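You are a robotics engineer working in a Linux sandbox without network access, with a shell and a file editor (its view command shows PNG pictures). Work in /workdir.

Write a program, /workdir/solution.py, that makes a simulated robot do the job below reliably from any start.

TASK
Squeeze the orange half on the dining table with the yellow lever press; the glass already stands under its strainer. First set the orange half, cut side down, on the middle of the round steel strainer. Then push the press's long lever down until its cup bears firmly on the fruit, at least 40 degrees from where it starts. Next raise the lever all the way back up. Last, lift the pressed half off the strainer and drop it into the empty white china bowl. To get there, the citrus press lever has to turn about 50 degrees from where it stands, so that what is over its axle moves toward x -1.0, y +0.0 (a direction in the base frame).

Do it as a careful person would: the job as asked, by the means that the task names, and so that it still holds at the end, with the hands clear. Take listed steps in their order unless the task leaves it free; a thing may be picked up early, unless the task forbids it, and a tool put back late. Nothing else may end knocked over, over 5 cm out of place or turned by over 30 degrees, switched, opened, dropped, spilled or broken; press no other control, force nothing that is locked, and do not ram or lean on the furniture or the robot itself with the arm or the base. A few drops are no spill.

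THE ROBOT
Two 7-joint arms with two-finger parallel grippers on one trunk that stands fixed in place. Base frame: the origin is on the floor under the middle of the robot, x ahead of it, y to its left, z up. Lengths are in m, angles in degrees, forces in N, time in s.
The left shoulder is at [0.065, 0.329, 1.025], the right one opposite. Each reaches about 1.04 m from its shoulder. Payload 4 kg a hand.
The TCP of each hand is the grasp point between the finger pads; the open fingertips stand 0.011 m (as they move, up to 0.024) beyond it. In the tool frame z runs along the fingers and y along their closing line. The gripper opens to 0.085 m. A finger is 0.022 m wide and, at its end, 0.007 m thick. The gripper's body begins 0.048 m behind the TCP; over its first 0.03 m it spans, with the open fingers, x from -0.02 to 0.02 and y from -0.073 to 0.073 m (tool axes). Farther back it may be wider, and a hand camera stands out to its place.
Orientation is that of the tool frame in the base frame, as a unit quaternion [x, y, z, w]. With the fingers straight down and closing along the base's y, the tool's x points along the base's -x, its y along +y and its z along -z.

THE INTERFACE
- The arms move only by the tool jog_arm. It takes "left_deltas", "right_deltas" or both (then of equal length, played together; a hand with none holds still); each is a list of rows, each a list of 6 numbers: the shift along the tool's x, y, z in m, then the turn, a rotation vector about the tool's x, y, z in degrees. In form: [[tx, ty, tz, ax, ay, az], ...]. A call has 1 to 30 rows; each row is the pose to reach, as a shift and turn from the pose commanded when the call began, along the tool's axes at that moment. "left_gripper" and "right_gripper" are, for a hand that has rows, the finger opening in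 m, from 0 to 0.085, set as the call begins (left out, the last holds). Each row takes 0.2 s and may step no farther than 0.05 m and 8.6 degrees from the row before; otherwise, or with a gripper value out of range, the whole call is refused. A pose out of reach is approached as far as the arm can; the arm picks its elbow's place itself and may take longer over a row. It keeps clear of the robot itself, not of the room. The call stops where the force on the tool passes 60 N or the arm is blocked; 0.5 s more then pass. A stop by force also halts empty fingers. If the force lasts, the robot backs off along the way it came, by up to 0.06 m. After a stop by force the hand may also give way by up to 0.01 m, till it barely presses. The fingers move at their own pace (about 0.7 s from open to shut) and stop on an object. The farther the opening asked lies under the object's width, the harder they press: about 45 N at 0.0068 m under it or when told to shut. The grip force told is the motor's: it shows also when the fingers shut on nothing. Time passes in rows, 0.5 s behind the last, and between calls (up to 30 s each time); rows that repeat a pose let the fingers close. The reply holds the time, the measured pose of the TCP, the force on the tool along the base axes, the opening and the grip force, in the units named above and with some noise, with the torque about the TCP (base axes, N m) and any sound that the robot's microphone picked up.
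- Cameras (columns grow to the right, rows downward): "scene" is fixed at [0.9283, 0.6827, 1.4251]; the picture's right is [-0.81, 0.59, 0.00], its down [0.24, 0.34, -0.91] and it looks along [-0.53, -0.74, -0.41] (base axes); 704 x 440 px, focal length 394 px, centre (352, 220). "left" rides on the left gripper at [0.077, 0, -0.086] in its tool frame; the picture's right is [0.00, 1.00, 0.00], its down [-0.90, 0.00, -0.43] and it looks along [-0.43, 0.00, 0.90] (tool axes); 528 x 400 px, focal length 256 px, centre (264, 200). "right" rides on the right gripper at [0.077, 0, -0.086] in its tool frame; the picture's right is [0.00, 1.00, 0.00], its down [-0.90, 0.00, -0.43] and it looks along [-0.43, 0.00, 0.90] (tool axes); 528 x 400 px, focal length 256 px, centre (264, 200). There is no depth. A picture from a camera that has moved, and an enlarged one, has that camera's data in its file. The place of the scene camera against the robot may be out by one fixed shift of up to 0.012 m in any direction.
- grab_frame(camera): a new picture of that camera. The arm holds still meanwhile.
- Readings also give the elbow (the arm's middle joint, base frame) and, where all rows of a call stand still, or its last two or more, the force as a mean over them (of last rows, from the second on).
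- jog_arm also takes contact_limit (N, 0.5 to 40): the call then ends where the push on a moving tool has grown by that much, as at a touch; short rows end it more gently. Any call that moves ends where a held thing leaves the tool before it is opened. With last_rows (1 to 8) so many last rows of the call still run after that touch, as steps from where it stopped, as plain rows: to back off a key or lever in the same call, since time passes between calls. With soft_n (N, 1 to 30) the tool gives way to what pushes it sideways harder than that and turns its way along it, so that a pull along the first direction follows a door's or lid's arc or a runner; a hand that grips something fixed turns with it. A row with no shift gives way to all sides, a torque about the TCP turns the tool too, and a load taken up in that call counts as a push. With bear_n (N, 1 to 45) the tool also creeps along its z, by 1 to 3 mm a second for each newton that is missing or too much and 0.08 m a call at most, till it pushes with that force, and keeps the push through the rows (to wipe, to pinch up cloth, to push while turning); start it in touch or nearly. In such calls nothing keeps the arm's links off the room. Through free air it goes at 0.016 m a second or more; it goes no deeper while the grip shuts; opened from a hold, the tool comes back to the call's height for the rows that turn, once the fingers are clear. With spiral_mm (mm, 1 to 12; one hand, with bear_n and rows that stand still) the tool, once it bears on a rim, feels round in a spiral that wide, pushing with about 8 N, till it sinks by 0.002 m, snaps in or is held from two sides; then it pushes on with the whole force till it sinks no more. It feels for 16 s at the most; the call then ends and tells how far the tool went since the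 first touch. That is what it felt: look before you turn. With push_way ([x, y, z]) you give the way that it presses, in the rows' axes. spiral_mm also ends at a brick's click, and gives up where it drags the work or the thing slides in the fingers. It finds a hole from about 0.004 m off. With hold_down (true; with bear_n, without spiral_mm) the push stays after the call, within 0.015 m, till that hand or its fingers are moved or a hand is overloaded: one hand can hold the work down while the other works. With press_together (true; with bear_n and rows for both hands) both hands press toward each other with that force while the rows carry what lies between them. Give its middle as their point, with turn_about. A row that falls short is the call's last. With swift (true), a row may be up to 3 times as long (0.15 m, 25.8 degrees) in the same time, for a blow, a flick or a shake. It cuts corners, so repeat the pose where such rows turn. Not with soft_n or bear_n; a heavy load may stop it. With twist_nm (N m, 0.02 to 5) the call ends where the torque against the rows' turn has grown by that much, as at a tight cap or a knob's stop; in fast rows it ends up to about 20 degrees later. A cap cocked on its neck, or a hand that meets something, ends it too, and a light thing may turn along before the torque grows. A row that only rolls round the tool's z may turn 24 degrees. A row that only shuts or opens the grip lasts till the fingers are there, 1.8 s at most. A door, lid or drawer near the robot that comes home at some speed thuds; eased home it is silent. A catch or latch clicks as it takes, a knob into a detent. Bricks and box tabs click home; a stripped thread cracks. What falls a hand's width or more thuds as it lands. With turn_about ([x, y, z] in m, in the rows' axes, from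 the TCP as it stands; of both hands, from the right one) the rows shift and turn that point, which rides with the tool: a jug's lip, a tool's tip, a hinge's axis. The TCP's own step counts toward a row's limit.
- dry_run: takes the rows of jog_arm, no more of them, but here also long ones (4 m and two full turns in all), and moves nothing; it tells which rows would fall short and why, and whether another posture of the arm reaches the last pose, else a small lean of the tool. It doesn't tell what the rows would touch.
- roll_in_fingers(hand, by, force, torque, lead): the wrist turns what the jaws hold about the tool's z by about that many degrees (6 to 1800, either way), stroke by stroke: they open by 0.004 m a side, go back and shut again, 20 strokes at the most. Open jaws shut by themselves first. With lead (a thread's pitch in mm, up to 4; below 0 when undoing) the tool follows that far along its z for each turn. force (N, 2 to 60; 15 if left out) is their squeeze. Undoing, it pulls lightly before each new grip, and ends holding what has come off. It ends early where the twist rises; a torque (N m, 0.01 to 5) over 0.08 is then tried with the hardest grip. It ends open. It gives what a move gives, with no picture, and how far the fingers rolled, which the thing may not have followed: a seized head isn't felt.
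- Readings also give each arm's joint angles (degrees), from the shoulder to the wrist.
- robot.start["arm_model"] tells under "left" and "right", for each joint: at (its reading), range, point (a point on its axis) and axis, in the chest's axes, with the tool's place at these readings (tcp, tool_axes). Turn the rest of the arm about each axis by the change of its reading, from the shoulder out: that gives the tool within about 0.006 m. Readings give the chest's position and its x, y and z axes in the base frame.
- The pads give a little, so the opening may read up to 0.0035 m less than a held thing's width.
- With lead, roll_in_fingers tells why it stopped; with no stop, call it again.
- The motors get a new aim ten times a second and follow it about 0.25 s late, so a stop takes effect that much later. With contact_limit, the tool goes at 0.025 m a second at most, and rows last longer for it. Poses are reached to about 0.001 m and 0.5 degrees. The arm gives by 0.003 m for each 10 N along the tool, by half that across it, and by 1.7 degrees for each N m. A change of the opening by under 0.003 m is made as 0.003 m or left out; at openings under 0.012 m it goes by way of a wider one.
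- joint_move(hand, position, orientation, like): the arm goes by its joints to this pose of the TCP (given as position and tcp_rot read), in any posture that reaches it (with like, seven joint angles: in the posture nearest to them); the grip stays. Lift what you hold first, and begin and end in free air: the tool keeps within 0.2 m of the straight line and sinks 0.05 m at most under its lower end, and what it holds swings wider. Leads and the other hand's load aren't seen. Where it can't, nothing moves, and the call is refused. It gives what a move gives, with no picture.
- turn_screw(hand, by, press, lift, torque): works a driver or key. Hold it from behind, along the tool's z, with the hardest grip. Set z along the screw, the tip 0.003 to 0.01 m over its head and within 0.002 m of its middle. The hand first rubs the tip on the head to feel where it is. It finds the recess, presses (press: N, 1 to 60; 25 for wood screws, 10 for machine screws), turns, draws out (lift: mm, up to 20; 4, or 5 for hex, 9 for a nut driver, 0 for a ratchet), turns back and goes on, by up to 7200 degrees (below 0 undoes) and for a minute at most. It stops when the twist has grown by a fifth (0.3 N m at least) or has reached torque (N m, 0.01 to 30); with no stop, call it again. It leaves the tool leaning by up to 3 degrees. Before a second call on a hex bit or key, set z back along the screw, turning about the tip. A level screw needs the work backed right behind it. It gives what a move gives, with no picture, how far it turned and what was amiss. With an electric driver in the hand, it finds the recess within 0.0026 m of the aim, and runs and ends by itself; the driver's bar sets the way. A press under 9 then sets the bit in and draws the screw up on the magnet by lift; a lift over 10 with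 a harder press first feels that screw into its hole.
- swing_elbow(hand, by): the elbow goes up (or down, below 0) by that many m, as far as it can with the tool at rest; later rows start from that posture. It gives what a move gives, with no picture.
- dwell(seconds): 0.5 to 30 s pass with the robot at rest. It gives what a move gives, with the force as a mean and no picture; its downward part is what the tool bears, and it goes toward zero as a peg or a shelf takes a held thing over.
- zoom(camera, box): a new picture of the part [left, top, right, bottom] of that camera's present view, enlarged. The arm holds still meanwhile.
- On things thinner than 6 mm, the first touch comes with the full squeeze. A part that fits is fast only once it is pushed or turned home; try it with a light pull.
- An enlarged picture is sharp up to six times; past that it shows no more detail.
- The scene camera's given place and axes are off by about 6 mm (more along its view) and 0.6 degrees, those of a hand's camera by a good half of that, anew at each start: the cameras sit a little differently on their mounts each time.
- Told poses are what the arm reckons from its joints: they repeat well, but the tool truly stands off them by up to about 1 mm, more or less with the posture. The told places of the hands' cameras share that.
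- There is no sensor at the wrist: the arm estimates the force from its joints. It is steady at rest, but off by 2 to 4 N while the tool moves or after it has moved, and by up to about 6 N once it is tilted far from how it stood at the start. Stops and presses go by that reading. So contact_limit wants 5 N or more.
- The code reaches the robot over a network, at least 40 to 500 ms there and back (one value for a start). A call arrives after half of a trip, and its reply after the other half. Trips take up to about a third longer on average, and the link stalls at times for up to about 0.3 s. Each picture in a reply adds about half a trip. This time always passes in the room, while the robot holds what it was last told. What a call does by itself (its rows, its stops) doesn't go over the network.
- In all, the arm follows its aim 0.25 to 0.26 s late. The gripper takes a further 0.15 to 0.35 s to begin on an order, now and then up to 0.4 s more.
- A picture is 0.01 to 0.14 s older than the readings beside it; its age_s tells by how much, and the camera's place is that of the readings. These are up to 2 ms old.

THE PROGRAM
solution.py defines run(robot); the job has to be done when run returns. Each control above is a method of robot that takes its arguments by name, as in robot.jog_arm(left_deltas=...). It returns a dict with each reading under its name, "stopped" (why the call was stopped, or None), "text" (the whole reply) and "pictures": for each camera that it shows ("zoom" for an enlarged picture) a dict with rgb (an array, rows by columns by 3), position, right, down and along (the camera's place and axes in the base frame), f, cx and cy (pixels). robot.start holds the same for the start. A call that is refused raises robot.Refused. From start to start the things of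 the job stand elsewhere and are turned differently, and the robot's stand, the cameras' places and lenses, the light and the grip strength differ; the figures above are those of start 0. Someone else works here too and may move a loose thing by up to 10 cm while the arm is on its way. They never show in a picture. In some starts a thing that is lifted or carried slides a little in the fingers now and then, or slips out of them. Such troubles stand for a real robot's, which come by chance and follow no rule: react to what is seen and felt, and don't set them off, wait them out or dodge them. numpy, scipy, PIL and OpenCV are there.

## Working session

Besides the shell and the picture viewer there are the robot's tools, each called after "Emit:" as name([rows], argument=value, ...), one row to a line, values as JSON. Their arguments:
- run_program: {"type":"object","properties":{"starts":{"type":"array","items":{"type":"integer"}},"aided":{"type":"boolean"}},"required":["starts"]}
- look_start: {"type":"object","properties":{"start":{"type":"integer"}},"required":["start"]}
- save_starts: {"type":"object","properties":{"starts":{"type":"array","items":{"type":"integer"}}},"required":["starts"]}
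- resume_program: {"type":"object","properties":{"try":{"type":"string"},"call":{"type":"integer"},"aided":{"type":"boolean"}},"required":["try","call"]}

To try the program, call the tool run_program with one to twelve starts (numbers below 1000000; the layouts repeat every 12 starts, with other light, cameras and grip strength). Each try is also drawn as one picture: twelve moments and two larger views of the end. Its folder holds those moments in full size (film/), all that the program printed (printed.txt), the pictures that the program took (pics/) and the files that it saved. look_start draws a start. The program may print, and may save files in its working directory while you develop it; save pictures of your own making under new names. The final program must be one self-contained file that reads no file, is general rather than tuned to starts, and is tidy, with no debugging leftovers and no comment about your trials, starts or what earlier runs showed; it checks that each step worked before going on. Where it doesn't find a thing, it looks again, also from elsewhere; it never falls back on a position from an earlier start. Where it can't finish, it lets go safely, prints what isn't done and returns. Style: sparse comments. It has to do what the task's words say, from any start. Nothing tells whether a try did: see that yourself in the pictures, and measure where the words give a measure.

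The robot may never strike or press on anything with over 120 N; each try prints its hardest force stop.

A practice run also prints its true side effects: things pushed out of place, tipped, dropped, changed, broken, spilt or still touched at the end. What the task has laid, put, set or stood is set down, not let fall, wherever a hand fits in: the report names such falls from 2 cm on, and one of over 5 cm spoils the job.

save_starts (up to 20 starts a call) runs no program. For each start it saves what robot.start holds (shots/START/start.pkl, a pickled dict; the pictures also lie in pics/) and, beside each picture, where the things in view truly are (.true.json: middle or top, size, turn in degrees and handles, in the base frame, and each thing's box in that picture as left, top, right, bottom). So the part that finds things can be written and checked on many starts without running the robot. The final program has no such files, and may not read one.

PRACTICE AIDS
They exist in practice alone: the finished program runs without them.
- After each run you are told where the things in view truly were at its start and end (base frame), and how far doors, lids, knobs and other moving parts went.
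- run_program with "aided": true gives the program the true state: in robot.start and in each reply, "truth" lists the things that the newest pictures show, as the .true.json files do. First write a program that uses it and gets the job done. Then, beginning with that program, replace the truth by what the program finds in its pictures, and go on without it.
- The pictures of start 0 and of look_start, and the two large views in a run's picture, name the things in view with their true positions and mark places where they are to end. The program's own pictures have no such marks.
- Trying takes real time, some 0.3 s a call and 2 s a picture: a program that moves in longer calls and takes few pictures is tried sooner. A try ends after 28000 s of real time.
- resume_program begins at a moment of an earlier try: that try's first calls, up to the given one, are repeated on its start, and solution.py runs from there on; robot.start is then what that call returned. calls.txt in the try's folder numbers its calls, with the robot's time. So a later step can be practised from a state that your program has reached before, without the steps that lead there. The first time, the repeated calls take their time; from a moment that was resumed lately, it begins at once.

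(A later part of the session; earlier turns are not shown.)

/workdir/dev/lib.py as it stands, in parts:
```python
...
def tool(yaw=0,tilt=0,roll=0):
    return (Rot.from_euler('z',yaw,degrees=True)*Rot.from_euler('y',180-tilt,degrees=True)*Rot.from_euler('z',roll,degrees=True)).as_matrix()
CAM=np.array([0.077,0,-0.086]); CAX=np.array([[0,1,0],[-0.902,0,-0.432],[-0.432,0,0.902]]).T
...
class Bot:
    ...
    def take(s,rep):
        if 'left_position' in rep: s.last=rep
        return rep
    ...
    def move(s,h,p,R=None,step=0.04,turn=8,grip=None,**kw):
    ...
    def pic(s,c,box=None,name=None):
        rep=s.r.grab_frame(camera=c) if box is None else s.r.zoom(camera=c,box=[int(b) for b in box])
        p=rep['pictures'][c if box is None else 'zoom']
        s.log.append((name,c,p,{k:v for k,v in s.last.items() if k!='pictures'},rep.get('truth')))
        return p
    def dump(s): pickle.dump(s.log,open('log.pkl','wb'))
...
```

Emit:
run_program(starts=[1,2,3,4,5,6,7,8], aided=true)

```text
start 1: the program ran to its end; ended at 34 s after 23 calls; force stops 0; side effects: none; picture: runs/005_start1/film.png
truly, at the start (base frame, m): orange half middle [0.499, 0.177, 0.806], turned 140.0 degrees; citrus press strainer top [0.68, -0.07, 0.96], turned -90.0 degrees; citrus press lever middle [0.691, -0.07, 1.131], turned to 0.5 degrees (shut 0.0, open 60.0); china bowl middle [0.677, 0.255, 0.829], turned 93.0 degrees; china lid middle [0.65, 0.46, 0.84], turned -180.0 degrees
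truly, at the end (base frame, m): orange half middle [0.499, 0.177, 0.806], turned 140.0 degrees; citrus press strainer top [0.68, -0.07, 0.96], turned -90.0 degrees; citrus press lever middle [0.69, -0.07, 1.131], turned to 0.6 degrees (shut 0.0, open 60.0); china bowl middle [0.677, 0.255, 0.829], turned 93.0 degrees; china lid middle [0.65, 0.46, 0.84], turned -180.0 degrees
truly, parts that move: citrus press lever turns from 0 (shut) to 60 (open) degrees: 0.5 at the start, 0.4 to 56.8 on the way, 0.6 at the end
7 -> [ 0.54  -0.07   1.163] err [-0.  -0.2  1. ] 0.4 F [3.7, -0.7, 9.6] w 0.0255 34.3 q [-50.1, 65.0, -94.7, 104.4, -10.8, 22.9, 138.3] None
A 30.0 rad   1.6 tan  10.2 y  -0.7 ty -0.19 29.8 [0.765, -0.07, 1.033]
right t 15.2 -> [ 0.514 -0.07   1.1  ] err [-1.1 -0.1 -1.3] 0.6 F [6.1, 0.5, 9.9] w 0.0255 33.4 q [-51.1, 77.6, -94.7, 116.5, 1.3, 10.1, 152.0] None
A 45.0 rad  -3.3 tan  11.1 y   0.5 ty -0.41
right t 17.2 -> [ 0.505 -0.07   1.047] err [-0.5 -0.1  1. ] 0.2 F [4.1, -0.4, 12.1] w 0.0255 34.6 q [-50.9, 88.7, -91.9, 120.6, 18.5, 5.6, 156.5] None
A 57.0 rad  -3.5 tan  12.3 y  -0.4 ty -0.45 56.8 [0.765, -0.07, 1.033]
right t 18.7 -> [ 0.509 -0.07   1.078] err [-1.4 -0.7 -7.6] 0.4 F [0.0, -2.5, -6.1] w 0.026 33.8 q [-51.1, 83.2, -93.5, 119.1, 13.4, 7.4, 149.8] None
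A 50.0 rad  -1.1 tan  -6.0 y  -2.5 ty -0.77
right t 20.7 -> [ 0.521 -0.07   1.122] err [-0.6 -0.8 -0. ] 0.8 F [-2.6, -5.0, -4.9] w 0.0255 33.5 q [-50.8, 74.9, -96.9, 112.8, 5.1, 14.3, 138.9] None
A 40.0 rad   0.8 tan  -5.5 y  -5.0 ty -0.48
right t 22.5 -> [ 0.54  -0.07   1.163] err [-0.8 -0.4 -0.3] 0.3 F [-3.3, -6.2, -5.3] w 0.0255 33.6 q [-49.8, 67.3, -97.2, 104.6, -1.1, 22.4, 129.2] None
A 30.0 rad   0.2 tan  -6.2 y  -6.2 ty -0.12 30.2 [0.765, -0.07, 1.033]
right t 24.5 -> [ 0.566 -0.07   1.2  ] err [-1.2 -0.3 -0. ] 0.1 F [-6.4, -6.9, -5.1] w 0.0255 33.3 q [-47.3, 61.6, -95.3, 94.2, -5.8, 31.9, 119.9] None
A 20.0 rad   1.6 tan  -8.0 y  -6.9 ty -0.14
right t 26.2 -> [ 0.598 -0.07   1.232] err [-0.7 -0.1  0.4] 0.3 F [-6.5, -8.1, -3.7] w 0.0255 33.8 q [-42.2, 57.2, -90.7, 80.7, -9.0, 43.4, 109.7] None
A 10.0 rad   1.3 tan  -7.4 y  -8.1 ty -0.14 10.1 [0.765, -0.07, 1.033]
right t 27.6 -> [ 0.616 -0.07   1.246] err [-0.7  0.1  0.3] 0.1 F [-10.8, -7.0, -3.7] w 0.0255 33.6 q [-38.9, 55.9, -87.9, 73.6, -9.9, 48.9, 104.4] None
A  5.0 rad   3.2 tan -11.0 y  -7.0 ty -0.28
right t 28.6 -> [ 0.627 -0.07   1.253] err [-0.3  0.1  0.8] 0.2 F [-11.7, -7.7, -4.0] w 0.0255 33.8 q [-36.5, 55.4, -86.0, 68.7, -10.2, 52.6, 101.0] None
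A  2.0 rad   2.8 tan -12.0 y  -7.7 ty -0.23
right t 29.4 -> [ 0.633 -0.07   1.257] err [-0.5 -0.3  0.4] 0.0 F [-11.6, -4.9, -2.2] w 0.0255 34.0 q [-35.4, 55.4, -85.2, 66.4, -10.4, 54.3, 99.6] None
A  0.5 rad   4.0 tan -11.1 y  -4.9 ty -0.12 0.7 [0.765, -0.07, 1.033]
grip right 0.085 0.0851 0.0 [0.2, -1.5, 0.1] [0.6318, -0.0701, 1.2575]
right t 34.0 -> [ 0.617 -0.186  1.284] err [ 5.4 -0.6  0.4] 0.7 F [0.0, -4.6, -2.8] w 0.0847 0.0 q [-45.6, 55.7, -87.9, 60.5, -11.2, 68.4, 100.1] None

start 2: the program ran to its end; ended at 39 s after 23 calls; force stops 0; side effects: none; picture: runs/005_start2/film.png
truly, at the start (base frame, m): orange half middle [0.505, 0.115, 0.806], turned 20.0 degrees; citrus press strainer top [0.68, -0.07, 0.96], turned -90.0 degrees; citrus press lever middle [0.691, -0.07, 1.131], turned to 0.5 degrees (shut 0.0, open 60.0); china bowl middle [0.699, 0.239, 0.829], turned -9.0 degrees; china lid middle [0.65, 0.46, 0.84], turned -180.0 degrees
truly, at the end (base frame, m): orange half middle [0.505, 0.115, 0.806], turned 20.0 degrees; citrus press strainer top [0.683, -0.069, 0.96], turned -90.0 degrees; citrus press lever middle [0.687, -0.07, 1.126], turned to 4.1 degrees (shut 0.0, open 60.0); china bowl middle [0.699, 0.239, 0.829], turned -9.0 degrees; china lid middle [0.65, 0.46, 0.84], turned -180.0 degrees
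truly, parts that move: citrus press lever turns from 0 (shut) to 60 (open) degrees: 0.5 at the start, 0.5 to 56.9 on the way, 4.1 at the end
 13.5 -> [ 0.54  -0.07   1.163] err [0.2 0.3 0.7] 0.1 F [17.7, 11.2, 13.5] w 0.0255 23.9 q [-50.2, 64.9, -94.7, 104.6, -10.9, 22.6, 138.2] None
A 30.0 rad  -8.6 tan  20.5 y  11.2 ty  0.19 29.8 [0.765, -0.07, 1.033]
right t 16.5 -> [ 0.514 -0.07   1.1  ] err [-0.2  0.3  0.9] 0.1 F [17.5, 11.8, 16.0] w 0.0255 23.7 q [-51.1, 77.4, -94.8, 116.2, 0.8, 10.5, 151.8] None
A 45.0 rad -12.8 tan  20.0 y  11.8 ty  0.13
right t 18.6 -> [ 0.505 -0.07   1.047] err [-0.9  0.4 -0. ] 0.3 F [15.4, 11.8, 18.3] w 0.0255 23.4 q [-50.8, 89.2, -92.1, 120.3, 19.3, 6.2, 156.2] None
A 57.0 rad -14.4 tan  19.1 y  11.8 ty -0.10 56.9 [0.765, -0.07, 1.033]
right t 20.5 -> [ 0.509 -0.07   1.078] err [ -4.3  -1.1 -18.8] 0.7 F [8.3, 2.4, -17.2] w 0.0268 23.0 q [-51.2, 84.6, -92.7, 119.7, 14.9, 7.4, 150.2] None
A 50.0 rad -11.2 tan -15.5 y   2.4 ty -0.89
right t 23.2 -> [ 0.521 -0.07   1.122] err [-1.7 -4.4  2.9] 0.9 F [0.8, -1.0, -19.4] w 0.0255 24.0 q [-51.4, 74.5, -97.3, 112.8, 5.5, 14.8, 137.7] None
A 40.0 rad  -7.4 tan -18.0 y  -1.0 ty -0.23
right t 25.2 -> [ 0.54  -0.07   1.163] err [-2.6 -2.8  0.8] 0.3 F [-6.3, -6.9, -16.4] w 0.0255 23.7 q [-50.2, 67.4, -97.6, 104.8, -0.4, 22.6, 128.7] None
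A 30.0 rad  -2.7 tan -17.4 y  -6.9 ty -0.05 30.2 [0.764, -0.07, 1.033]
right t 27.6 -> [ 0.566 -0.07   1.2  ] err [ 3.2  1.8 -1.7] 0.8 F [0.2, -1.6, -21.2] w 0.0255 23.9 q [-46.8, 61.9, -95.3, 94.2, -4.9, 30.8, 119.8] None
A 20.0 rad -13.8 tan -16.1 y  -1.6 ty -0.44
right t 29.5 -> [ 0.598 -0.07   1.232] err [ 0.8  0.4 -1.8] 0.3 F [1.2, 1.4, -24.7] w 0.026 23.5 q [-42.3, 57.5, -91.1, 81.2, -8.3, 42.6, 109.6] None
A 10.0 rad -19.7 tan -15.0 y   1.4 ty -0.74 13.5 [0.773, -0.07, 1.034]
right t 31.3 -> [ 0.616 -0.07   1.246] err [-0.3  0.3 -1. ] 0.5 F [-1.1, 1.0, -22.4] w 0.026 24.4 q [-39.0, 56.3, -88.5, 73.8, -9.1, 48.7, 104.5] None
A  5.0 rad -17.7 tan -13.7 y   1.0 ty -0.61
right t 32.4 -> [ 0.627 -0.07   1.253] err [-0.8  0.3 -0.4] 0.2 F [-2.8, 1.3, -22.8] w 0.026 24.0 q [-36.6, 55.8, -86.6, 68.8, -9.4, 52.6, 100.7] None
A  2.0 rad -17.9 tan -14.5 y   1.3 ty -0.69
right t 33.4 -> [ 0.633 -0.07   1.257] err [-0.4  0.4  0.2] 0.3 F [-5.0, 0.5, -23.4] w 0.026 23.6 q [-35.4, 55.7, -85.9, 66.5, -9.5, 54.1, 99.3] None
A  0.5 rad -17.6 tan -16.2 y   0.5 ty -0.60 4.2 [0.773, -0.07, 1.034]
grip right 0.085 0.0853 0.1 [2.6, -0.6, 0.2] [0.6313, -0.0689, 1.2573]
right t 39.0 -> [ 0.617 -0.186  1.284] err [ 4.1 -4.   9.9] 2.4 F [5.2, -0.8, 0.6] w 0.0853 0.1 q [-44.8, 55.7, -88.0, 58.0, -11.6, 70.8, 97.2] None

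start 3: the program ran to its end; ended at 33 s after 23 calls; force stops 0; side effects: none; picture: runs/005_start3/film.png
truly, at the start (base frame, m): orange half middle [0.522, 0.283, 0.806], turned -56.0 degrees; citrus press strainer top [0.68, -0.07, 0.96], turned -90.0 degrees; citrus press lever middle [0.691, -0.07, 1.131], turned to 0.5 degrees (shut 0.0, open 60.0); china bowl middle [0.725, 0.169, 0.829], turned -87.0 degrees; china lid middle [0.65, 0.46, 0.84], turned -180.0 degrees
truly, at the end (base frame, m): orange half middle [0.522, 0.283, 0.806], turned -56.0 degrees; citrus press strainer top [0.68, -0.07, 0.96], turned -90.0 degrees; citrus press lever middle [0.69, -0.07, 1.131], turned to 0.7 degrees (shut 0.0, open 60.0); china bowl middle [0.725, 0.169, 0.829], turned -87.0 degrees; china lid middle [0.65, 0.46, 0.84], turned -180.0 degrees
truly, parts that move: citrus press lever turns from 0 (shut) to 60 (open) degrees: 0.5 at the start, 0.5 to 57.3 on the way, 0.7 at the end

right t 12.5 -> [ 0.54  -0.07   1.163] err [-0.8 -0.2 -0.2] 0.7 F [4.1, 6.5, 5.5] w 0.0256 43.4 q [126.4, -65.9, 83.0, 107.8, -8.4, 22.7, 136.3] None
A 30.0 rad  -0.8 tan   6.8 y   6.5 ty -0.22 30.1 [0.765, -0.071, 1.033]
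right t 14.9 -> [ 0.514 -0.07   1.1  ] err [-0.4  0.2  0. ] 0.5 F [3.3, 7.5, 7.5] w 0.0256 43.6 q [125.7, -77.6, 84.1, 119.2, 3.5, 10.7, 149.1] None
A 45.0 rad  -1.2 tan   8.1 y   7.5 ty -0.42
right t 16.9 -> [ 0.505 -0.07   1.047] err [-0.6 -0.2 -0.9] 0.4 F [2.4, 7.7, 4.7] w 0.0256 44.0 q [125.9, -89.4, 87.7, 123.6, 22.0, 6.1, 153.8] None
A 57.0 rad  -2.2 tan   4.8 y   7.7 ty -0.49 57.3 [0.765, -0.071, 1.033]
right t 18.5 -> [ 0.509 -0.07   1.078] err [-1.8 -0.6 -7.5] 0.7 F [0.8, 6.1, -6.9] w 0.0259 44.0 q [125.8, -83.8, 85.6, 122.3, 16.7, 7.5, 146.8] None
A 50.0 rad  -2.0 tan  -6.7 y   6.1 ty -1.12
right t 20.5 -> [ 0.521 -0.07   1.122] err [-1.2 -0.7 -0.9] 0.7 F [-3.0, 3.1, -8.2] w 0.0259 43.2 q [126.0, -75.2, 81.7, 116.2, 8.0, 14.2, 135.5] None
A 40.0 rad   0.0 tan  -8.7 y   3.1 ty -0.58
right t 22.2 -> [ 0.54  -0.07   1.163] err [-1.1 -0.6 -0.2] 0.6 F [-6.1, 2.4, -6.6] w 0.0256 43.3 q [126.9, -68.2, 80.5, 107.6, 1.7, 22.7, 126.2] None
A 30.0 rad   2.0 tan  -8.8 y   2.4 ty -0.43 30.3 [0.765, -0.071, 1.033]
right t 24.1 -> [ 0.566 -0.07   1.2  ] err [-1.1 -0.1  0.3] 0.4 F [-8.8, 0.1, -4.9] w 0.0256 43.8 q [129.3, -62.0, 82.5, 96.9, -4.9, 32.4, 118.5] None
A 20.0 rad   3.6 tan  -9.4 y   0.1 ty -0.29
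right t 25.8 -> [ 0.598 -0.07   1.232] err [-0.3 -0.4  1.1] 0.2 F [-9.5, 0.6, -3.4] w 0.0256 43.5 q [133.8, -57.5, 86.5, 84.2, -8.0, 42.8, 108.6] None
A 10.0 rad   3.5 tan  -9.5 y   0.6 ty -0.22 10.0 [0.765, -0.071, 1.033]
right t 27.1 -> [ 0.616 -0.07   1.246] err [-1.2 -0.1  0.4] 0.2 F [-10.3, 1.0, -2.6] w 0.0256 43.9 q [137.0, -56.3, 89.1, 77.3, -8.8, 48.2, 103.6] None
A  5.0 rad   3.8 tan  -9.9 y   1.0 ty -0.03
right t 28.2 -> [ 0.627 -0.07   1.253] err [ 0.5 -0.2  1.5] 0.4 F [-12.2, 1.8, -3.1] w 0.0256 44.1 q [139.6, -55.9, 91.0, 71.7, -9.0, 52.6, 100.1] None
A  2.0 rad   3.8 tan -12.0 y   1.8 ty -0.15
right t 29.0 -> [ 0.633 -0.07   1.257] err [-0.8  0.2  0.4] 0.1 F [-13.8, 0.7, -3.8] w 0.0256 43.7 q [140.7, -55.8, 91.7, 69.7, -9.0, 54.0, 98.9] None
A  0.5 rad   3.7 tan -13.8 y   0.7 ty -0.13 0.7 [0.765, -0.07, 1.033]
grip right 0.085 0.0851 0.0 [-1.1, 1.0, -4.0] [0.6321, -0.0701, 1.2577]
right t 33.4 -> [ 0.617 -0.186  1.284] err [ 6.3 -3.  -1.3] 1.0 F [1.3, 2.2, -2.4] w 0.0851 0.2 q [130.2, -56.8, 88.2, 64.1, -9.4, 67.7, 99.5] None

start 4: the program ran to its end; ended at 36 s after 23 calls; force stops 0; side effects: none; picture: runs/005_start4/film.png
truly, at the start (base frame, m): orange half middle [0.509, 0.108, 0.806], turned -98.0 degrees; citrus press strainer top [0.68, -0.17, 0.96], turned -90.0 degrees; citrus press lever middle [0.691, -0.17, 1.131], turned to 0.5 degrees (shut 0.0, open 60.0); china bowl middle [0.701, 0.049, 0.829], turned -10.0 degrees; china lid middle [0.65, 0.36, 0.84], turned -180.0 degrees; juice glass middle [0.68, -0.17, 0.858], turned 180.0 degrees
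truly, at the end (base frame, m): orange half middle [0.509, 0.108, 0.806], turned -98.0 degrees; citrus press strainer top [0.684, -0.17, 0.96], turned -90.0 degrees; citrus press lever middle [0.689, -0.17, 1.127], turned to 3.5 degrees (shut 0.0, open 60.0); china bowl middle [0.701, 0.049, 0.829], turned -10.0 degrees; china lid middle [0.65, 0.36, 0.84], turned -180.0 degrees
truly, parts that move: citrus press lever turns from 0 (shut) to 60 (open) degrees: 0.5 at the start, 0.5 to 56.9 on the way, 3.5 at the end
0 -> [ 0.54  -0.17   1.163] err [0.4 0.1 1.1] 0.4 F [15.9, 10.1, 15.3] w 0.0257 26.7 q [115.3, -68.0, 82.6, 103.6, -9.0, 37.6, 138.7] None
A 30.0 rad  -6.1 tan  21.2 y  10.1 ty  0.28 29.7 [0.765, -0.17, 1.033]
right t 15.6 -> [ 0.514 -0.17   1.1  ] err [ 0.1 -0.6  1. ] 0.1 F [15.6, 11.1, 19.2] w 0.0257 26.8 q [112.8, -79.7, 83.2, 115.0, -0.6, 27.6, 154.5] None
A 45.0 rad -10.1 tan  22.6 y  11.1 ty  0.24
right t 17.7 -> [ 0.505 -0.17   1.047] err [-0.3 -0.2  0.3] 0.3 F [13.9, 9.8, 21.0] w 0.0257 26.5 q [112.8, -94.9, 82.5, 119.5, 22.4, 24.6, 153.7] None
A 57.0 rad -12.8 tan  21.7 y   9.8 ty  0.32 56.9 [0.764, -0.17, 1.033]
right t 19.3 -> [ 0.509 -0.17   1.078] err [ -3.3  -1.2 -18. ] 1.2 F [8.8, 4.3, -14.7] w 0.0267 26.9 q [112.9, -90.2, 81.7, 118.2, 18.8, 26.3, 147.8] None
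A 50.0 rad -11.2 tan -12.9 y   4.3 ty -0.70
right t 21.6 -> [ 0.521 -0.17   1.122] err [-2.1 -1.1 -1.4] 0.8 F [2.9, 2.5, -16.9] w 0.0257 26.8 q [114.3, -80.4, 77.6, 111.8, 10.4, 31.2, 135.6] None
A 40.0 rad  -8.5 tan -14.9 y   2.5 ty -0.48
right t 23.4 -> [ 0.54  -0.17   1.163] err [-0.3 -0.8  2.9] 0.6 F [-2.1, -0.2, -21.0] w 0.0257 27.0 q [116.1, -72.5, 77.4, 103.8, 2.6, 36.9, 127.4] None
A 30.0 rad  -8.7 tan -19.2 y  -0.2 ty -0.08 29.7 [0.765, -0.17, 1.033]
right t 25.5 -> [ 0.566 -0.17   1.2  ] err [-1.8 -0.3 -0. ] 0.3 F [-6.0, 0.1, -19.9] w 0.0257 26.5 q [119.4, -66.6, 78.9, 93.7, -1.4, 44.9, 118.5] None
A 20.0 rad  -8.2 tan -19.1 y   0.1 ty -0.37
right t 27.4 -> [ 0.598 -0.17   1.232] err [-2.2 -0.2  0.1] 0.2 F [-13.3, 0.3, -18.1] w 0.0257 26.7 q [125.0, -62.1, 82.5, 80.5, -4.3, 54.8, 108.6] None
A 10.0 rad  -5.3 tan -21.8 y   0.3 ty -0.25 10.7 [0.766, -0.17, 1.033]
right t 29.0 -> [ 0.616 -0.17   1.246] err [2.2 0.5 0.1] 0.6 F [-8.5, 1.6, -15.8] w 0.0257 26.8 q [128.8, -60.0, 85.9, 72.9, -6.1, 59.7, 104.6] None
A  5.0 rad  -8.1 tan -16.0 y   1.6 ty -0.49
right t 30.1 -> [ 0.627 -0.17   1.253] err [-1.   0.4 -1.8] 0.8 F [-11.0, 2.5, -18.0] w 0.0261 26.9 q [131.3, -59.4, 87.3, 68.1, -6.0, 63.6, 101.5] None
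A  2.0 rad  -9.4 tan -18.9 y   2.5 ty -0.64
right t 31.1 -> [ 0.633 -0.17   1.257] err [ 0.2  0.3 -0.6] 0.3 F [-11.0, 3.3, -18.4] w 0.0261 26.7 q [132.9, -59.2, 88.2, 65.1, -6.2, 65.7, 99.2] None
A  0.5 rad -10.3 tan -18.8 y   3.3 ty -0.67 3.6 [0.773, -0.17, 1.034]
grip right 0.085 0.0851 0.1 [-1.3, 0.9, 0.1] [0.6321, -0.1691, 1.2563]
right t 36.0 -> [ 0.617 -0.286  1.284] err [ 2.2 -3.   8.1] 2.4 F [-0.7, 0.8, 0.5] w 0.0851 0.1 q [127.1, -59.8, 87.0, 51.7, -7.6, 83.6, 96.7] None

start 5: the program ran to its end; ended at 39 s after 23 calls; force stops 0; side effects: none; picture: runs/005_start5/film.png
truly, at the start (base frame, m): orange half middle [0.505, 0.124, 0.806], turned -107.0 degrees; citrus press strainer top [0.68, -0.07, 0.96], turned -90.0 degrees; citrus press lever middle [0.691, -0.07, 1.131], turned to 0.5 degrees (shut 0.0, open 60.0); china bowl middle [0.665, 0.21, 0.829], turned -180.0 degrees; china lid middle [0.65, 0.46, 0.84], turned -180.0 degrees
truly, at the end (base frame, m): orange half middle [0.505, 0.124, 0.806], turned -107.0 degrees; citrus press strainer top [0.68, -0.07, 0.96], turned -90.0 degrees; citrus press lever middle [0.691, -0.07, 1.131], turned to 0.6 degrees (shut 0.0, open 60.0); china bowl middle [0.665, 0.21, 0.829], turned -180.0 degrees; china lid middle [0.65, 0.46, 0.84], turned -180.0 degrees
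truly, parts that move: citrus press lever turns from 0 (shut) to 60 (open) degrees: 0.5 at the start, 0.5 to 57 on the way, 0.6 at the end
ght t 13.6 -> [ 0.54  -0.07   1.163] err [-0.7  0.  -0.6] 0.4 F [3.0, 1.0, 7.6] w 0.0256 19.6 q [126.4, -66.1, 82.8, 108.1, -7.6, 22.0, 135.6] None
A 30.0 rad   1.2 tan   8.1 y   1.0 ty  0.42 30.1 [0.765, -0.07, 1.033]
right t 16.5 -> [ 0.514 -0.07   1.1  ] err [-0.3  0.1  0.6] 0.1 F [3.8, 0.1, 10.7] w 0.0256 19.7 q [125.7, -78.0, 83.9, 119.6, 4.3, 10.0, 148.3] None
A 45.0 rad  -0.9 tan  11.3 y   0.1 ty  0.28
right t 18.8 -> [ 0.505 -0.07   1.047] err [-0.6  0.2 -0.3] 0.2 F [4.0, 0.5, 11.2] w 0.0256 20.3 q [126.0, -89.6, 87.6, 123.6, 23.6, 6.0, 152.0] None
A 57.0 rad  -3.4 tan  11.4 y   0.5 ty  0.43 57.0 [0.765, -0.07, 1.033]
right t 20.9 -> [ 0.509 -0.07   1.078] err [-1.6 -0.8 -9.9] 0.5 F [2.0, -0.8, -7.4] w 0.0265 19.5 q [125.8, -83.8, 85.7, 122.3, 18.2, 7.7, 145.0] None
A 50.0 rad  -3.3 tan  -6.9 y  -0.8 ty -0.03
right t 23.0 -> [ 0.521 -0.07   1.122] err [ 0.1 -1.1  2. ] 0.7 F [-1.8, -3.8, -8.0] w 0.0256 19.7 q [126.1, -75.6, 81.0, 115.6, 9.7, 14.8, 134.0] None
A 40.0 rad  -1.0 tan  -8.1 y  -3.8 ty  0.38
right t 24.9 -> [ 0.54  -0.07   1.163] err [-0.5 -0.6  0.5] 0.2 F [-3.0, -4.5, -9.1] w 0.0256 20.0 q [126.7, -67.9, 80.5, 108.0, 1.1, 21.8, 126.8] None
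A 30.0 rad  -2.0 tan  -9.4 y  -4.5 ty  0.40 30.0 [0.765, -0.071, 1.033]
right t 27.2 -> [ 0.566 -0.07   1.2  ] err [-0.8 -0.6  0.3] 0.1 F [-5.0, -6.6, -7.5] w 0.0256 20.3 q [129.3, -62.3, 82.0, 97.3, -3.8, 31.8, 117.8] None
A 20.0 rad  -1.0 tan  -9.0 y  -6.6 ty  0.32
right t 29.1 -> [ 0.598 -0.07   1.232] err [-0.7 -0.1  0.3] 0.1 F [-7.0, -6.5, -7.1] w 0.0256 20.1 q [133.9, -57.5, 86.7, 84.1, -8.4, 43.2, 109.3] None
A 10.0 rad  -0.9 tan  -9.9 y  -6.5 ty  0.21 10.1 [0.765, -0.07, 1.033]
right t 30.9 -> [ 0.616 -0.07   1.246] err [-0.7  0.2  0.2] 0.2 F [-8.3, -6.8, -6.0] w 0.0256 19.9 q [137.3, -56.2, 89.5, 76.8, -9.2, 48.9, 104.1] None
A  5.0 rad  -0.2 tan -10.2 y  -6.8 ty  0.21
right t 32.0 -> [ 0.627 -0.07   1.253] err [-0.8 -0.1  0.2] 0.2 F [-9.1, -5.7, -6.6] w 0.0256 19.8 q [139.5, -55.8, 91.2, 72.1, -9.4, 52.5, 100.9] None
A  2.0 rad  -0.8 tan -11.2 y  -5.7 ty  0.29
right t 32.9 -> [ 0.633 -0.07   1.257] err [-0.5  0.3  0.5] 0.2 F [-9.0, -6.9, -4.6] w 0.0256 20.2 q [140.8, -55.7, 92.0, 69.6, -9.5, 54.2, 99.2] None
A  0.5 rad   0.6 tan -10.1 y  -6.9 ty  0.23 0.7 [0.765, -0.07, 1.033]
grip right 0.085 0.0848 0.0 [-1.3, -2.4, -0.6] [0.632, -0.0699, 1.2579]
right t 39.3 -> [ 0.617 -0.186  1.284] err [3.9 0.6 1.4] 0.7 F [-1.1, -2.8, 0.6] w 0.0848 0.2 q [130.7, -55.8, 89.2, 63.4, -10.1, 68.6, 98.7] None

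start 6: the program ran to its end; ended at 34 s after 23 calls; force stops 0; side effects: none; picture: runs/005_start6/film.png
truly, at the start (base frame, m): orange half middle [0.513, 0.195, 0.806], turned -111.0 degrees; citrus press strainer top [0.68, -0.07, 0.96], turned -90.0 degrees; citrus press lever middle [0.691, -0.07, 1.131], turned to 0.5 degrees (shut 0.0, open 60.0); china bowl middle [0.709, 0.215, 0.829], turned -81.0 degrees; china lid middle [0.65, 0.46, 0.84], turned -180.0 degrees
truly, at the end (base frame, m): orange half middle [0.513, 0.195, 0.806], turned -111.0 degrees; citrus press strainer top [0.68, -0.07, 0.96], turned -90.0 degrees; citrus press lever middle [0.691, -0.07, 1.132], turned to 0.3 degrees (shut 0.0, open 60.0); china bowl middle [0.709, 0.215, 0.829], turned -81.0 degrees; china lid middle [0.65, 0.46, 0.84], turned -180.0 degrees
truly, parts that move: citrus press lever turns from 0 (shut) to 60 (open) degrees: 0.5 at the start, 0.3 to 57.4 on the way, 0.3 at the end
 -> [ 0.54  -0.07   1.163] err [-1.2  0.1  1.2] 0.1 F [-0.5, 2.8, 10.1] w 0.0255 31.6 q [-50.3, 64.9, -94.8, 104.9, -10.6, 22.2, 138.0] None
A 30.0 rad   5.5 tan   8.5 y   2.8 ty -0.10 29.8 [0.765, -0.07, 1.033]
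right t 15.5 -> [ 0.514 -0.07   1.1  ] err [-1.6  0.2 -0.9] 0.5 F [-5.4, 3.0, 10.7] w 0.0255 31.9 q [-51.1, 77.5, -94.7, 116.5, 1.5, 10.1, 151.7] None
A 45.0 rad   8.0 tan   8.9 y   3.0 ty -0.31
right t 17.5 -> [ 0.505 -0.07   1.047] err [-1.3 -0.1 -1.3] 0.6 F [-5.4, 4.8, 8.8] w 0.0255 31.6 q [-50.9, 89.3, -92.0, 120.3, 20.2, 6.3, 155.7] None
A 57.0 rad   5.9 tan   8.5 y   4.8 ty -0.27 57.4 [0.765, -0.071, 1.033]
right t 19.3 -> [ 0.509 -0.07   1.078] err [-2.1 -0.1 -7.4] 0.5 F [-8.6, 1.8, -2.3] w 0.0261 32.2 q [-50.9, 83.5, -93.8, 118.8, 14.8, 8.1, 148.5] None
A 50.0 rad   8.1 tan  -3.8 y   1.8 ty -0.72
right t 21.4 -> [ 0.521 -0.07   1.122] err [-0.9 -0.3 -0.3] 0.6 F [-10.5, -1.2, -1.8] w 0.0255 31.6 q [-50.8, 74.5, -96.9, 112.8, 6.4, 14.3, 137.4] None
A 40.0 rad   9.3 tan  -5.3 y  -1.2 ty -0.38
right t 23.2 -> [ 0.54  -0.07   1.163] err [-0.6 -0.4  0.2] 0.5 F [-12.9, 0.7, -0.2] w 0.0255 31.5 q [-49.7, 67.6, -97.5, 104.5, 0.0, 22.4, 128.0] None
A 30.0 rad  11.1 tan  -6.6 y   0.7 ty -0.17 30.0 [0.765, -0.071, 1.033]
right t 25.1 -> [ 0.566 -0.07   1.2  ] err [-0.1 -0.6  0.3] 0.5 F [-13.3, -0.8, 0.3] w 0.0255 31.8 q [-47.1, 61.9, -95.6, 93.9, -4.8, 32.0, 118.6] None
A 20.0 rad  10.4 tan  -8.3 y  -0.8 ty  0.12
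right t 27.0 -> [ 0.598 -0.07   1.232] err [ 0.6 -0.5  0.6] 0.3 F [-10.7, 0.8, -0.6] w 0.0255 31.7 q [-42.2, 57.6, -91.3, 80.8, -8.0, 43.1, 108.7] None
A 10.0 rad   6.4 tan  -8.6 y   0.8 ty  0.40 9.7 [0.765, -0.071, 1.033]
right t 28.4 -> [ 0.616 -0.07   1.246] err [-0.3 -0.6 -0.1] 0.2 F [-12.2, -0.1, -0.6] w 0.0255 31.9 q [-39.1, 56.3, -88.6, 73.8, -8.9, 48.5, 103.8] None
A  5.0 rad   6.5 tan -10.3 y  -0.1 ty  0.30
right t 29.4 -> [ 0.627 -0.07   1.253] err [ 0.8 -0.6  0.1] 0.2 F [-11.8, 0.2, 0.1] w 0.0255 31.9 q [-36.5, 55.9, -86.6, 68.5, -9.2, 52.7, 100.4] None
A  2.0 rad   6.3 tan -10.0 y   0.2 ty  0.57
right t 30.2 -> [ 0.633 -0.07   1.257] err [ 0.2 -0.6 -0.3] 0.2 F [-10.9, 0.1, -0.7] w 0.0255 31.7 q [-35.4, 55.8, -85.9, 66.3, -9.3, 54.4, 99.1] None
A  0.5 rad   4.9 tan  -9.7 y   0.1 ty  0.31 0.3 [0.765, -0.071, 1.033]
grip right 0.085 0.0853 0.1 [-1.1, 0.8, 1.7] [0.6332, -0.0706, 1.2563]
right t 34.4 -> [ 0.617 -0.186  1.284] err [ 3.3 -1.5  3.9] 1.5 F [-0.6, -0.7, 0.8] w 0.0853 0.1 q [-46.2, 55.9, -89.3, 61.0, -10.2, 67.7, 100.1] None

start 7: the program ran to its end; ended at 43 s after 23 calls; force stops 0; side effects: none; picture: runs/005_start7/film.png
truly, at the start (base frame, m): orange half middle [0.502, 0.104, 0.806], turned -121.0 degrees; citrus press strainer top [0.68, -0.12, 0.96], turned -90.0 degrees; citrus press lever middle [0.691, -0.12, 1.131], turned to 0.5 degrees (shut 0.0, open 60.0); china bowl middle [0.669, 0.184, 0.829], turned -178.0 degrees; china lid middle [0.65, 0.41, 0.84], turned -180.0 degrees
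truly, at the end (base frame, m): orange half middle [0.502, 0.104, 0.806], turned -121.0 degrees; citrus press strainer top [0.68, -0.12, 0.96], turned -90.0 degrees; citrus press lever middle [0.691, -0.12, 1.132], turned to 0.4 degrees (shut 0.0, open 60.0); china bowl middle [0.669, 0.184, 0.829], turned -178.0 degrees; china lid middle [0.65, 0.41, 0.84], turned -180.0 degrees
truly, parts that move: citrus press lever turns from 0 (shut) to 60 (open) degrees: 0.5 at the start, 0.4 to 57 on the way, 0.4 at the end
 14.7 -> [ 0.54  -0.12   1.163] err [-0.4  0.3  0.8] 0.5 F [0.8, 5.2, 6.3] w 0.0255 41.7 q [120.4, -66.5, 83.1, 106.2, -10.5, 30.0, 139.0] None
A 30.0 rad   2.5 tan   5.9 y   5.2 ty  0.27 29.8 [0.765, -0.12, 1.033]
right t 18.1 -> [ 0.514 -0.12   1.1  ] err [-1.1  0.  -0.8] 0.5 F [-1.0, 6.2, 7.5] w 0.0255 41.6 q [119.0, -79.1, 83.5, 117.7, 0.9, 18.9, 152.8] None
A 45.0 rad   2.9 tan   7.0 y   6.2 ty  0.02
right t 20.4 -> [ 0.505 -0.12   1.047] err [-0.8  0.1  0.3] 0.4 F [-0.6, 7.8, 6.2] w 0.0255 42.2 q [119.0, -91.9, 84.9, 122.1, 23.6, 15.4, 152.0] None
A 57.0 rad   0.9 tan   6.2 y   7.8 ty -0.24 57.0 [0.765, -0.121, 1.033]
right t 22.9 -> [ 0.509 -0.12   1.078] err [-1.7 -0.3 -7.8] 1.0 F [-4.4, 5.4, -6.1] w 0.0255 41.4 q [119.2, -86.9, 82.9, 120.5, 19.0, 17.0, 145.6] None
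A 50.0 rad   3.3 tan  -6.8 y   5.4 ty -0.83
right t 25.2 -> [ 0.521 -0.12   1.122] err [-0.8 -0.3 -0.7] 0.9 F [-6.7, 3.9, -5.8] w 0.0255 41.6 q [120.0, -78.1, 79.2, 114.3, 10.6, 22.7, 134.2] None
A 40.0 rad   4.3 tan  -7.7 y   3.9 ty -0.49
right t 27.4 -> [ 0.54  -0.12   1.163] err [-0.9 -0.4 -0.7] 0.4 F [-10.1, 3.8, -6.0] w 0.0255 41.2 q [121.2, -70.7, 78.8, 106.3, 2.6, 29.5, 126.9] None
A 30.0 rad   5.7 tan -10.2 y   3.8 ty -0.17 30.2 [0.765, -0.121, 1.033]
right t 30.2 -> [ 0.566 -0.12   1.2  ] err [-0.4 -0.7  0.1] 0.2 F [-9.9, 3.3, -6.2] w 0.0255 42.0 q [124.1, -64.6, 80.2, 95.7, -2.2, 38.3, 117.5] None
A 20.0 rad   3.6 tan -11.1 y   3.3 ty -0.01
right t 32.3 -> [ 0.598 -0.12   1.232] err [ 0.2 -0.9  0.8] 0.4 F [-11.8, 1.3, -4.4] w 0.0255 41.4 q [129.3, -60.2, 83.9, 82.5, -5.2, 48.8, 107.7] None
A 10.0 rad   4.2 tan -11.9 y   1.3 ty -0.09 9.8 [0.765, -0.121, 1.033]
right t 34.5 -> [ 0.616 -0.12   1.246] err [-0.5 -0.7  0.2] 0.3 F [-12.5, 2.2, -4.3] w 0.0255 41.8 q [132.5, -58.8, 86.2, 75.7, -6.1, 53.7, 102.9] None
A  5.0 rad   3.6 tan -12.7 y   2.2 ty  0.11
right t 35.9 -> [ 0.627 -0.12   1.253] err [-0.1 -0.5  0.5] 0.2 F [-13.3, 0.5, -3.5] w 0.0255 42.1 q [135.0, -57.6, 88.9, 70.5, -7.6, 57.8, 100.5] None
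A  2.0 rad   4.1 tan -13.1 y   0.5 ty  0.09
right t 37.1 -> [ 0.633 -0.12   1.257] err [-0.1 -0.3  0.2] 0.2 F [-14.4, 2.5, -2.9] w 0.0255 41.1 q [136.4, -57.5, 89.8, 67.9, -7.6, 59.6, 99.1] None
A  0.5 rad   4.8 tan -13.9 y   2.5 ty  0.38 0.4 [0.765, -0.12, 1.033]
grip right 0.085 0.0853 0.0 [-3.4, 2.2, -2.4] [0.6337, -0.1206, 1.2578]
right t 42.5 -> [ 0.617 -0.236  1.284] err [ 3.5 -3.1  2.1] 1.1 F [-1.0, 2.7, -3.6] w 0.0853 0.1 q [127.7, -58.4, 86.7, 59.5, -7.5, 74.6, 99.1] None

start 8: the program ran to its end; ended at 37 s after 23 calls; force stops 0; side effects: none; picture: runs/005_start8/film.png
truly, at the start (base frame, m): orange half middle [0.485, 0.126, 0.806], turned -92.0 degrees; citrus press strainer top [0.68, -0.12, 0.96], turned -90.0 degrees; citrus press lever middle [0.691, -0.12, 1.131], turned to 0.5 degrees (shut 0.0, open 60.0); china bowl middle [0.741, 0.086, 0.829], turned 90.0 degrees; china lid middle [0.65, 0.41, 0.84], turned -180.0 degrees
truly, at the end (base frame, m): orange half middle [0.485, 0.126, 0.806], turned -92.0 degrees; citrus press strainer top [0.68, -0.12, 0.96], turned -90.0 degrees; citrus press lever middle [0.69, -0.12, 1.131], turned to 0.9 degrees (shut 0.0, open 60.0); china bowl middle [0.741, 0.086, 0.829], turned 90.0 degrees; china lid middle [0.65, 0.41, 0.84], turned -180.0 degrees
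truly, parts that move: citrus press lever turns from 0 (shut) to 60 (open) degrees: 0.5 at the start, 0.5 to 57 on the way, 0.9 at the end
right t 13.0 -> [ 0.54  -0.12   1.163] err [-0.5  0.  -0.4] 0.4 F [8.0, 8.6, 11.2] w 0.0255 29.2 q [120.4, -67.2, 82.4, 106.6, -8.5, 29.3, 137.5] None
A 30.0 rad  -1.3 tan  13.7 y   8.6 ty -0.31 30.1 [0.765, -0.12, 1.034]
right t 15.8 -> [ 0.514 -0.12   1.1  ] err [-0.2  0.2  0.8] 0.4 F [5.4, 11.3, 14.1] w 0.0255 29.7 q [119.0, -78.6, 83.5, 117.6, 0.6, 18.9, 152.4] None
A 45.0 rad  -1.6 tan  15.0 y  11.3 ty -0.41
right t 17.9 -> [ 0.505 -0.12   1.047] err [ 0.2  0.2 -0.2] 0.3 F [6.5, 12.0, 13.0] w 0.0255 30.5 q [119.0, -91.6, 85.5, 122.0, 20.3, 15.2, 155.5] None
A 57.0 rad  -5.8 tan  13.3 y  12.0 ty -0.54 57.0 [0.765, -0.12, 1.034]
right t 19.8 -> [ 0.509 -0.12   1.078] err [ -1.8  -0.8 -10.3] 0.7 F [4.4, 8.7, -6.5] w 0.026 30.0 q [119.0, -86.5, 83.8, 120.7, 15.8, 16.5, 148.9] None
A 50.0 rad  -5.5 tan  -5.6 y   8.7 ty -1.18
right t 21.9 -> [ 0.521 -0.12   1.122] err [ 0.1 -1.1  2.2] 0.8 F [-0.7, 5.7, -8.6] w 0.0255 29.8 q [119.6, -77.3, 79.8, 114.5, 7.2, 22.0, 137.2] None
A 40.0 rad  -2.3 tan  -8.3 y   5.7 ty -0.48
right t 23.8 -> [ 0.54  -0.12   1.163] err [-1.1 -1.  -0.3] 0.1 F [-4.3, 6.2, -9.9] w 0.0255 29.7 q [121.0, -70.2, 79.0, 106.5, 1.5, 29.2, 128.0] None
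A 30.0 rad  -1.2 tan -10.7 y   6.2 ty -0.46 30.3 [0.765, -0.121, 1.033]
right t 26.0 -> [ 0.566 -0.12   1.2  ] err [-1.2 -0.5  0.2] 0.1 F [-7.6, 1.5, -8.6] w 0.0255 29.3 q [123.9, -64.2, 80.5, 96.0, -3.0, 38.1, 118.5] None
A 20.0 rad   0.3 tan -11.5 y   1.5 ty -0.78
right t 27.9 -> [ 0.598 -0.12   1.232] err [-0.4 -0.5  1.2] 0.3 F [-8.2, 1.5, -5.9] w 0.0255 29.9 q [129.1, -59.3, 85.0, 82.6, -7.2, 48.8, 109.3] None
A 10.0 rad   0.8 tan -10.1 y   1.5 ty -0.51 10.1 [0.765, -0.12, 1.033]
right t 29.5 -> [ 0.616 -0.12   1.246] err [-1.1  0.2  0.3] 0.2 F [-10.9, 1.0, -5.1] w 0.0255 30.0 q [132.5, -57.9, 87.5, 75.5, -7.8, 54.2, 104.4] None
A  5.0 rad   2.1 tan -11.9 y   1.0 ty -0.51
right t 30.6 -> [ 0.627 -0.12   1.253] err [-0.4  0.1  1. ] 0.1 F [-13.1, 2.6, -2.8] w 0.0255 29.4 q [135.0, -57.5, 89.2, 70.5, -8.2, 57.8, 101.1] None
A  2.0 rad   4.6 tan -12.6 y   2.6 ty -0.44
right t 31.5 -> [ 0.633 -0.12   1.257] err [-0.7  0.3  0.8] 0.2 F [-12.8, 0.8, -1.6] w 0.0255 29.4 q [136.3, -57.3, 90.0, 68.1, -8.2, 59.5, 99.5] None
A  0.5 rad   5.1 tan -11.8 y   0.8 ty -0.43 0.9 [0.766, -0.12, 1.033]
grip right 0.085 0.0853 0.2 [-0.3, 4.9, 0.3] [0.6318, -0.1214, 1.2578]
right t 37.0 -> [ 0.617 -0.236  1.284] err [4.8 0.5 0.2] 0.5 F [1.3, 5.1, 0.9] w 0.0853 0.1 q [128.5, -57.8, 88.1, 58.7, -8.4, 75.4, 98.8] None
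```

```bash
cd /workdir; cat > dev/e4.py <<'E'
def things(rep): return {t['name']:t for t in rep.get('truth',[])}
def tip(w): return 0.011+np.sqrt(0.0571**2-(0.0376-(0.085-w)/2)**2)-0.043
def run(robot):
    b=Bot(robot)
    try: job(b,robot)
    finally: b.dump()
def lev(P,a,phi=75,r=0.26):
    e=np.radians(60-a);u=np.array([-np.cos(e),0,np.sin(e)]);n=np.array([np.sin(e),0,np.cos(e)])
    z=-u*np.cos(np.radians(phi))+np.array([0,1,0])*np.sin(np.radians(phi))
    return P+r*u,np.c_[np.cross(n,z),n,z]
def job(b,robot):
    T=things(robot.start)
    P=np.array(T['citrus press lever']['pivot'])
    def grip(h,w,n=3):
        rep=b.take(robot.jog_arm(**{h+'_deltas':[[0]*6]*n,h+'_gripper':w}));print('grip',h,w,rep[h+'_gripper_width'],rep[h+'_grasp_force'],rep[h+'_force'],rep[h+'_position'])
    # camera housing against the table
    if P[1]<-0.15:
      for t in (44,55,65):
        R=tool(0,t);p=np.array([0.6,0.21,0.87]);b.move('left',p+[-0.03,0,0.05],R,grip=0.0);b.move('left',p,R)
        rep=b.move('left',p-[0,0,0.08],R,contact_limit=5,step=0.004)
        q=np.array(rep['left_position']);print('TILT',t,'tcp z',q[2]-0.79,'cam z',(q+R@CAM)[2]-0.79,'tip z',(q+R@[0.011,0,tip(0)])[2]-0.79,rep['left_torque'])
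        b.pic('scene',[352,200,560,330]);b.move('left',p+[-0.03,0,0.05],R)
    R=tool(-40,32);H=np.array([0.56,P[1]+0.05,0.81])-R@[0.011,0,tip(0)]
    b.move('left',H-0.12*R[:,2],R,grip=0.0)
    b.move('left',H+[0,0,0.01],R)
    b.move('left',H-[0,0,0.01],R,contact_limit=6,step=0.003)
    rep=b.take(robot.jog_arm(left_deltas=[[0]*6]*10,bear_n=42,hold_down=True,push_way=list(R.T@[0,0,-1.])));print(rep['text'])
    b.pic('left')
    p,Rr=lev(P,0.5)
    b.move('right',p-0.1*Rr[:,2],Rr)
    b.move('right',p,Rr)
    grip('right',0.0,5)
    a0=0.5
    for a in [5,15,30,45,57,50,40,30,20,10,5,2,0.5,-0.5,-1.5,-2.5]:
        p0,R0=lev(P,a0);rows=[]
        for x in np.linspace(a0,a,int(abs(a-a0)/2)+2)[1:]:
            p1,R1=lev(P,x);rows.append(list(np.r_[R0.T@(p1-p0),Rot.from_matrix(R0.T@R1).as_rotvec(degrees=True)]))
        rep=b.take(robot.jog_arm(right_deltas=rows));a0=a
        e=np.radians(60-a);F=np.array(rep['right_force']);d=np.array(rep['right_position'])-P
        s='A %4.1f meas %.1f r %.4f rad %5.1f tan %5.1f y %5.1f ty %5.2f'%(a,60-np.degrees(np.arctan2(d[2],-d[0])),np.hypot(d[0],d[2]),F@[-np.cos(e),0,np.sin(e)],F@[np.sin(e),0,np.cos(e)],F[1],rep['right_torque'][1])
        s+=' L %s %s %s'%(rep['left_position'],rep['left_force'],rep['stopped'])
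        if a in (57,10,0.5,-0.5,-1.5,-2.5):
            b.pic('scene');t={x['name']:x for x in b.log[-1][4] or []}.get('citrus press lever',{})
            s+=' %s %s'%(t.get('now'),t.get('pivot'))
        print(s)
    grip('right',0.085,5)
    b.move('right',p-0.12*Rr[:,2],Rr)
    b.move('left',H-0.12*R[:,2],R)
E
cat dev/lib.py dev/e4.py > solution.py
```

```text
(no output)
```

Emit:
run_program(starts=[4], aided=true)

```text
start 4: the program ran to its end; ended at 74 s after 48 calls; force stops 1, the hardest at 60 N; side effects: none; picture: runs/006_start4/film.png
truly, at the start (base frame, m): orange half middle [0.509, 0.108, 0.806], turned -98.0 degrees; citrus press strainer top [0.68, -0.17, 0.96], turned -90.0 degrees; citrus press lever middle [0.691, -0.17, 1.131], turned to 0.5 degrees (shut 0.0, open 60.0); china bowl middle [0.701, 0.049, 0.829], turned -10.0 degrees; china lid middle [0.65, 0.36, 0.84], turned -180.0 degrees; juice glass middle [0.68, -0.17, 0.858], turned 180.0 degrees
truly, at the end (base frame, m): orange half middle [0.509, 0.108, 0.806], turned -98.0 degrees; citrus press strainer top [0.687, -0.17, 0.96], turned -90.0 degrees; citrus press lever middle [0.69, -0.17, 1.125], turned to 5.3 degrees (shut 0.0, open 60.0); china bowl middle [0.701, 0.049, 0.829], turned -10.0 degrees; juice glass middle [0.687, -0.17, 0.858], turned -179.0 degrees; citrus press middle [0.667, -0.17, 0.908], turned -90.0 degrees
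truly, parts that move: citrus press lever turns from 0 (shut) to 60 (open) degrees: 0.5 at the start, 0.5 to 54.9 on the way, 5.3 at the end
.2565]
A  5.0 meas 2.6 r 0.2600 rad  -3.6 tan  19.2 y   6.5 ty  0.55 L [0.5573, -0.1179, 0.8361] [-10.7, 5.7, 42.4] None
A 15.0 meas 12.4 r 0.2600 rad  -2.3 tan  20.6 y   6.0 ty  0.51 L [0.5573, -0.118, 0.8361] [-10.5, 5.4, 42.1] None
A 30.0 meas 27.2 r 0.2593 rad  -0.7 tan  20.0 y   4.8 ty  0.34 L [0.5573, -0.118, 0.8361] [-9.9, 5.1, 41.6] None
A 45.0 meas 42.7 r 0.2597 rad   2.4 tan  20.4 y   3.2 ty  0.35 L [0.5573, -0.118, 0.8361] [-9.8, 5.2, 41.6] None
A 57.0 meas 54.9 r 0.2596 rad   3.4 tan  19.7 y   1.7 ty  0.41 L [0.5573, -0.118, 0.8361] [-9.4, 5.0, 41.2] None 54.9 [0.765, -0.17, 1.033]
A 50.0 meas 51.8 r 0.2592 rad  -0.2 tan -17.7 y  -0.6 ty -0.47 L [0.5573, -0.1181, 0.8361] [-10.5, 5.7, 42.2] None
A 40.0 meas 41.9 r 0.2593 rad  -0.2 tan -18.1 y  -2.9 ty -0.53 L [0.5573, -0.118, 0.8361] [-10.2, 4.7, 41.9] None
A 30.0 meas 32.2 r 0.2594 rad   1.2 tan -17.8 y  -1.3 ty -0.36 L [0.5574, -0.118, 0.8361] [-10.0, 4.7, 41.8] None
A 20.0 meas 22.3 r 0.2596 rad   0.9 tan -18.1 y  -2.7 ty -0.42 L [0.5574, -0.118, 0.8361] [-9.7, 4.6, 41.6] None
A 10.0 meas 12.5 r 0.2565 rad  -1.1 tan   1.8 y   1.2 ty -0.40 L [0.5591, -0.1177, 0.8363] [3.1, -0.7, 2.8] stopped in row 6 (left hand): the force on the tool passed its limit at 60 N (the readings are from after the stop); the commanded pose is now the measured one 13.2 [0.769, -0.17, 1.033]
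A  5.0 meas 10.0 r 0.2527 rad  -3.2 tan -15.9 y  -2.0 ty -0.84 L [0.561, -0.1177, 0.8391] [5.7, -1.6, 5.7] None
A  2.0 meas 7.2 r 0.2529 rad  -2.4 tan -19.6 y  -3.5 ty -0.69 L [0.561, -0.1177, 0.8393] [5.9, -1.7, 5.8] None
A  0.5 meas 5.7 r 0.2529 rad  -1.2 tan -19.5 y  -3.7 ty -0.63 L [0.561, -0.1177, 0.8393] [5.9, -1.7, 6.0] None 8.3 [0.775, -0.169, 1.033]
A -0.5 meas 4.6 r 0.2531 rad  -0.2 tan -19.0 y  -3.5 ty -0.80 L [0.5611, -0.1177, 0.8394] [5.9, -1.6, 5.9] None 7.3 [0.775, -0.169, 1.033]
A -1.5 meas 3.7 r 0.2532 rad  -0.9 tan -19.9 y  -3.2 ty -0.76 L [0.5611, -0.1177, 0.8394] [5.7, -1.6, 6.2] None 6.3 [0.775, -0.169, 1.033]
A -2.5 meas 2.6 r 0.2533 rad   0.6 tan -20.1 y  -4.1 ty -0.79 L [0.5611, -0.1177, 0.8394] [6.0, -1.7, 6.0] None 5.4 [0.775, -0.169, 1.033]
grip right 0.085 0.0848 0.1 [0.2, 1.6, -0.6] [0.6251, -0.1682, 1.2466]
right t 72.9 -> [ 0.617 -0.286  1.284] err [ 8.3 -0.5  7.8] 0.2 F [-0.6, 1.4, 1.4] w 0.0848 0.0 q [128.8, -60.1, 86.1, 49.5, -5.2, 84.6, 97.9] None
left t 74.3 -> [ 0.508 -0.077  0.939] err [-0.1  1.1 -0.6] 0.2 F [2.8, -3.2, -0.8] w 0.0 22.2 q [-99.5, -43.7, -112.5, 99.9, -72.5, 45.6, -123.6] None
```

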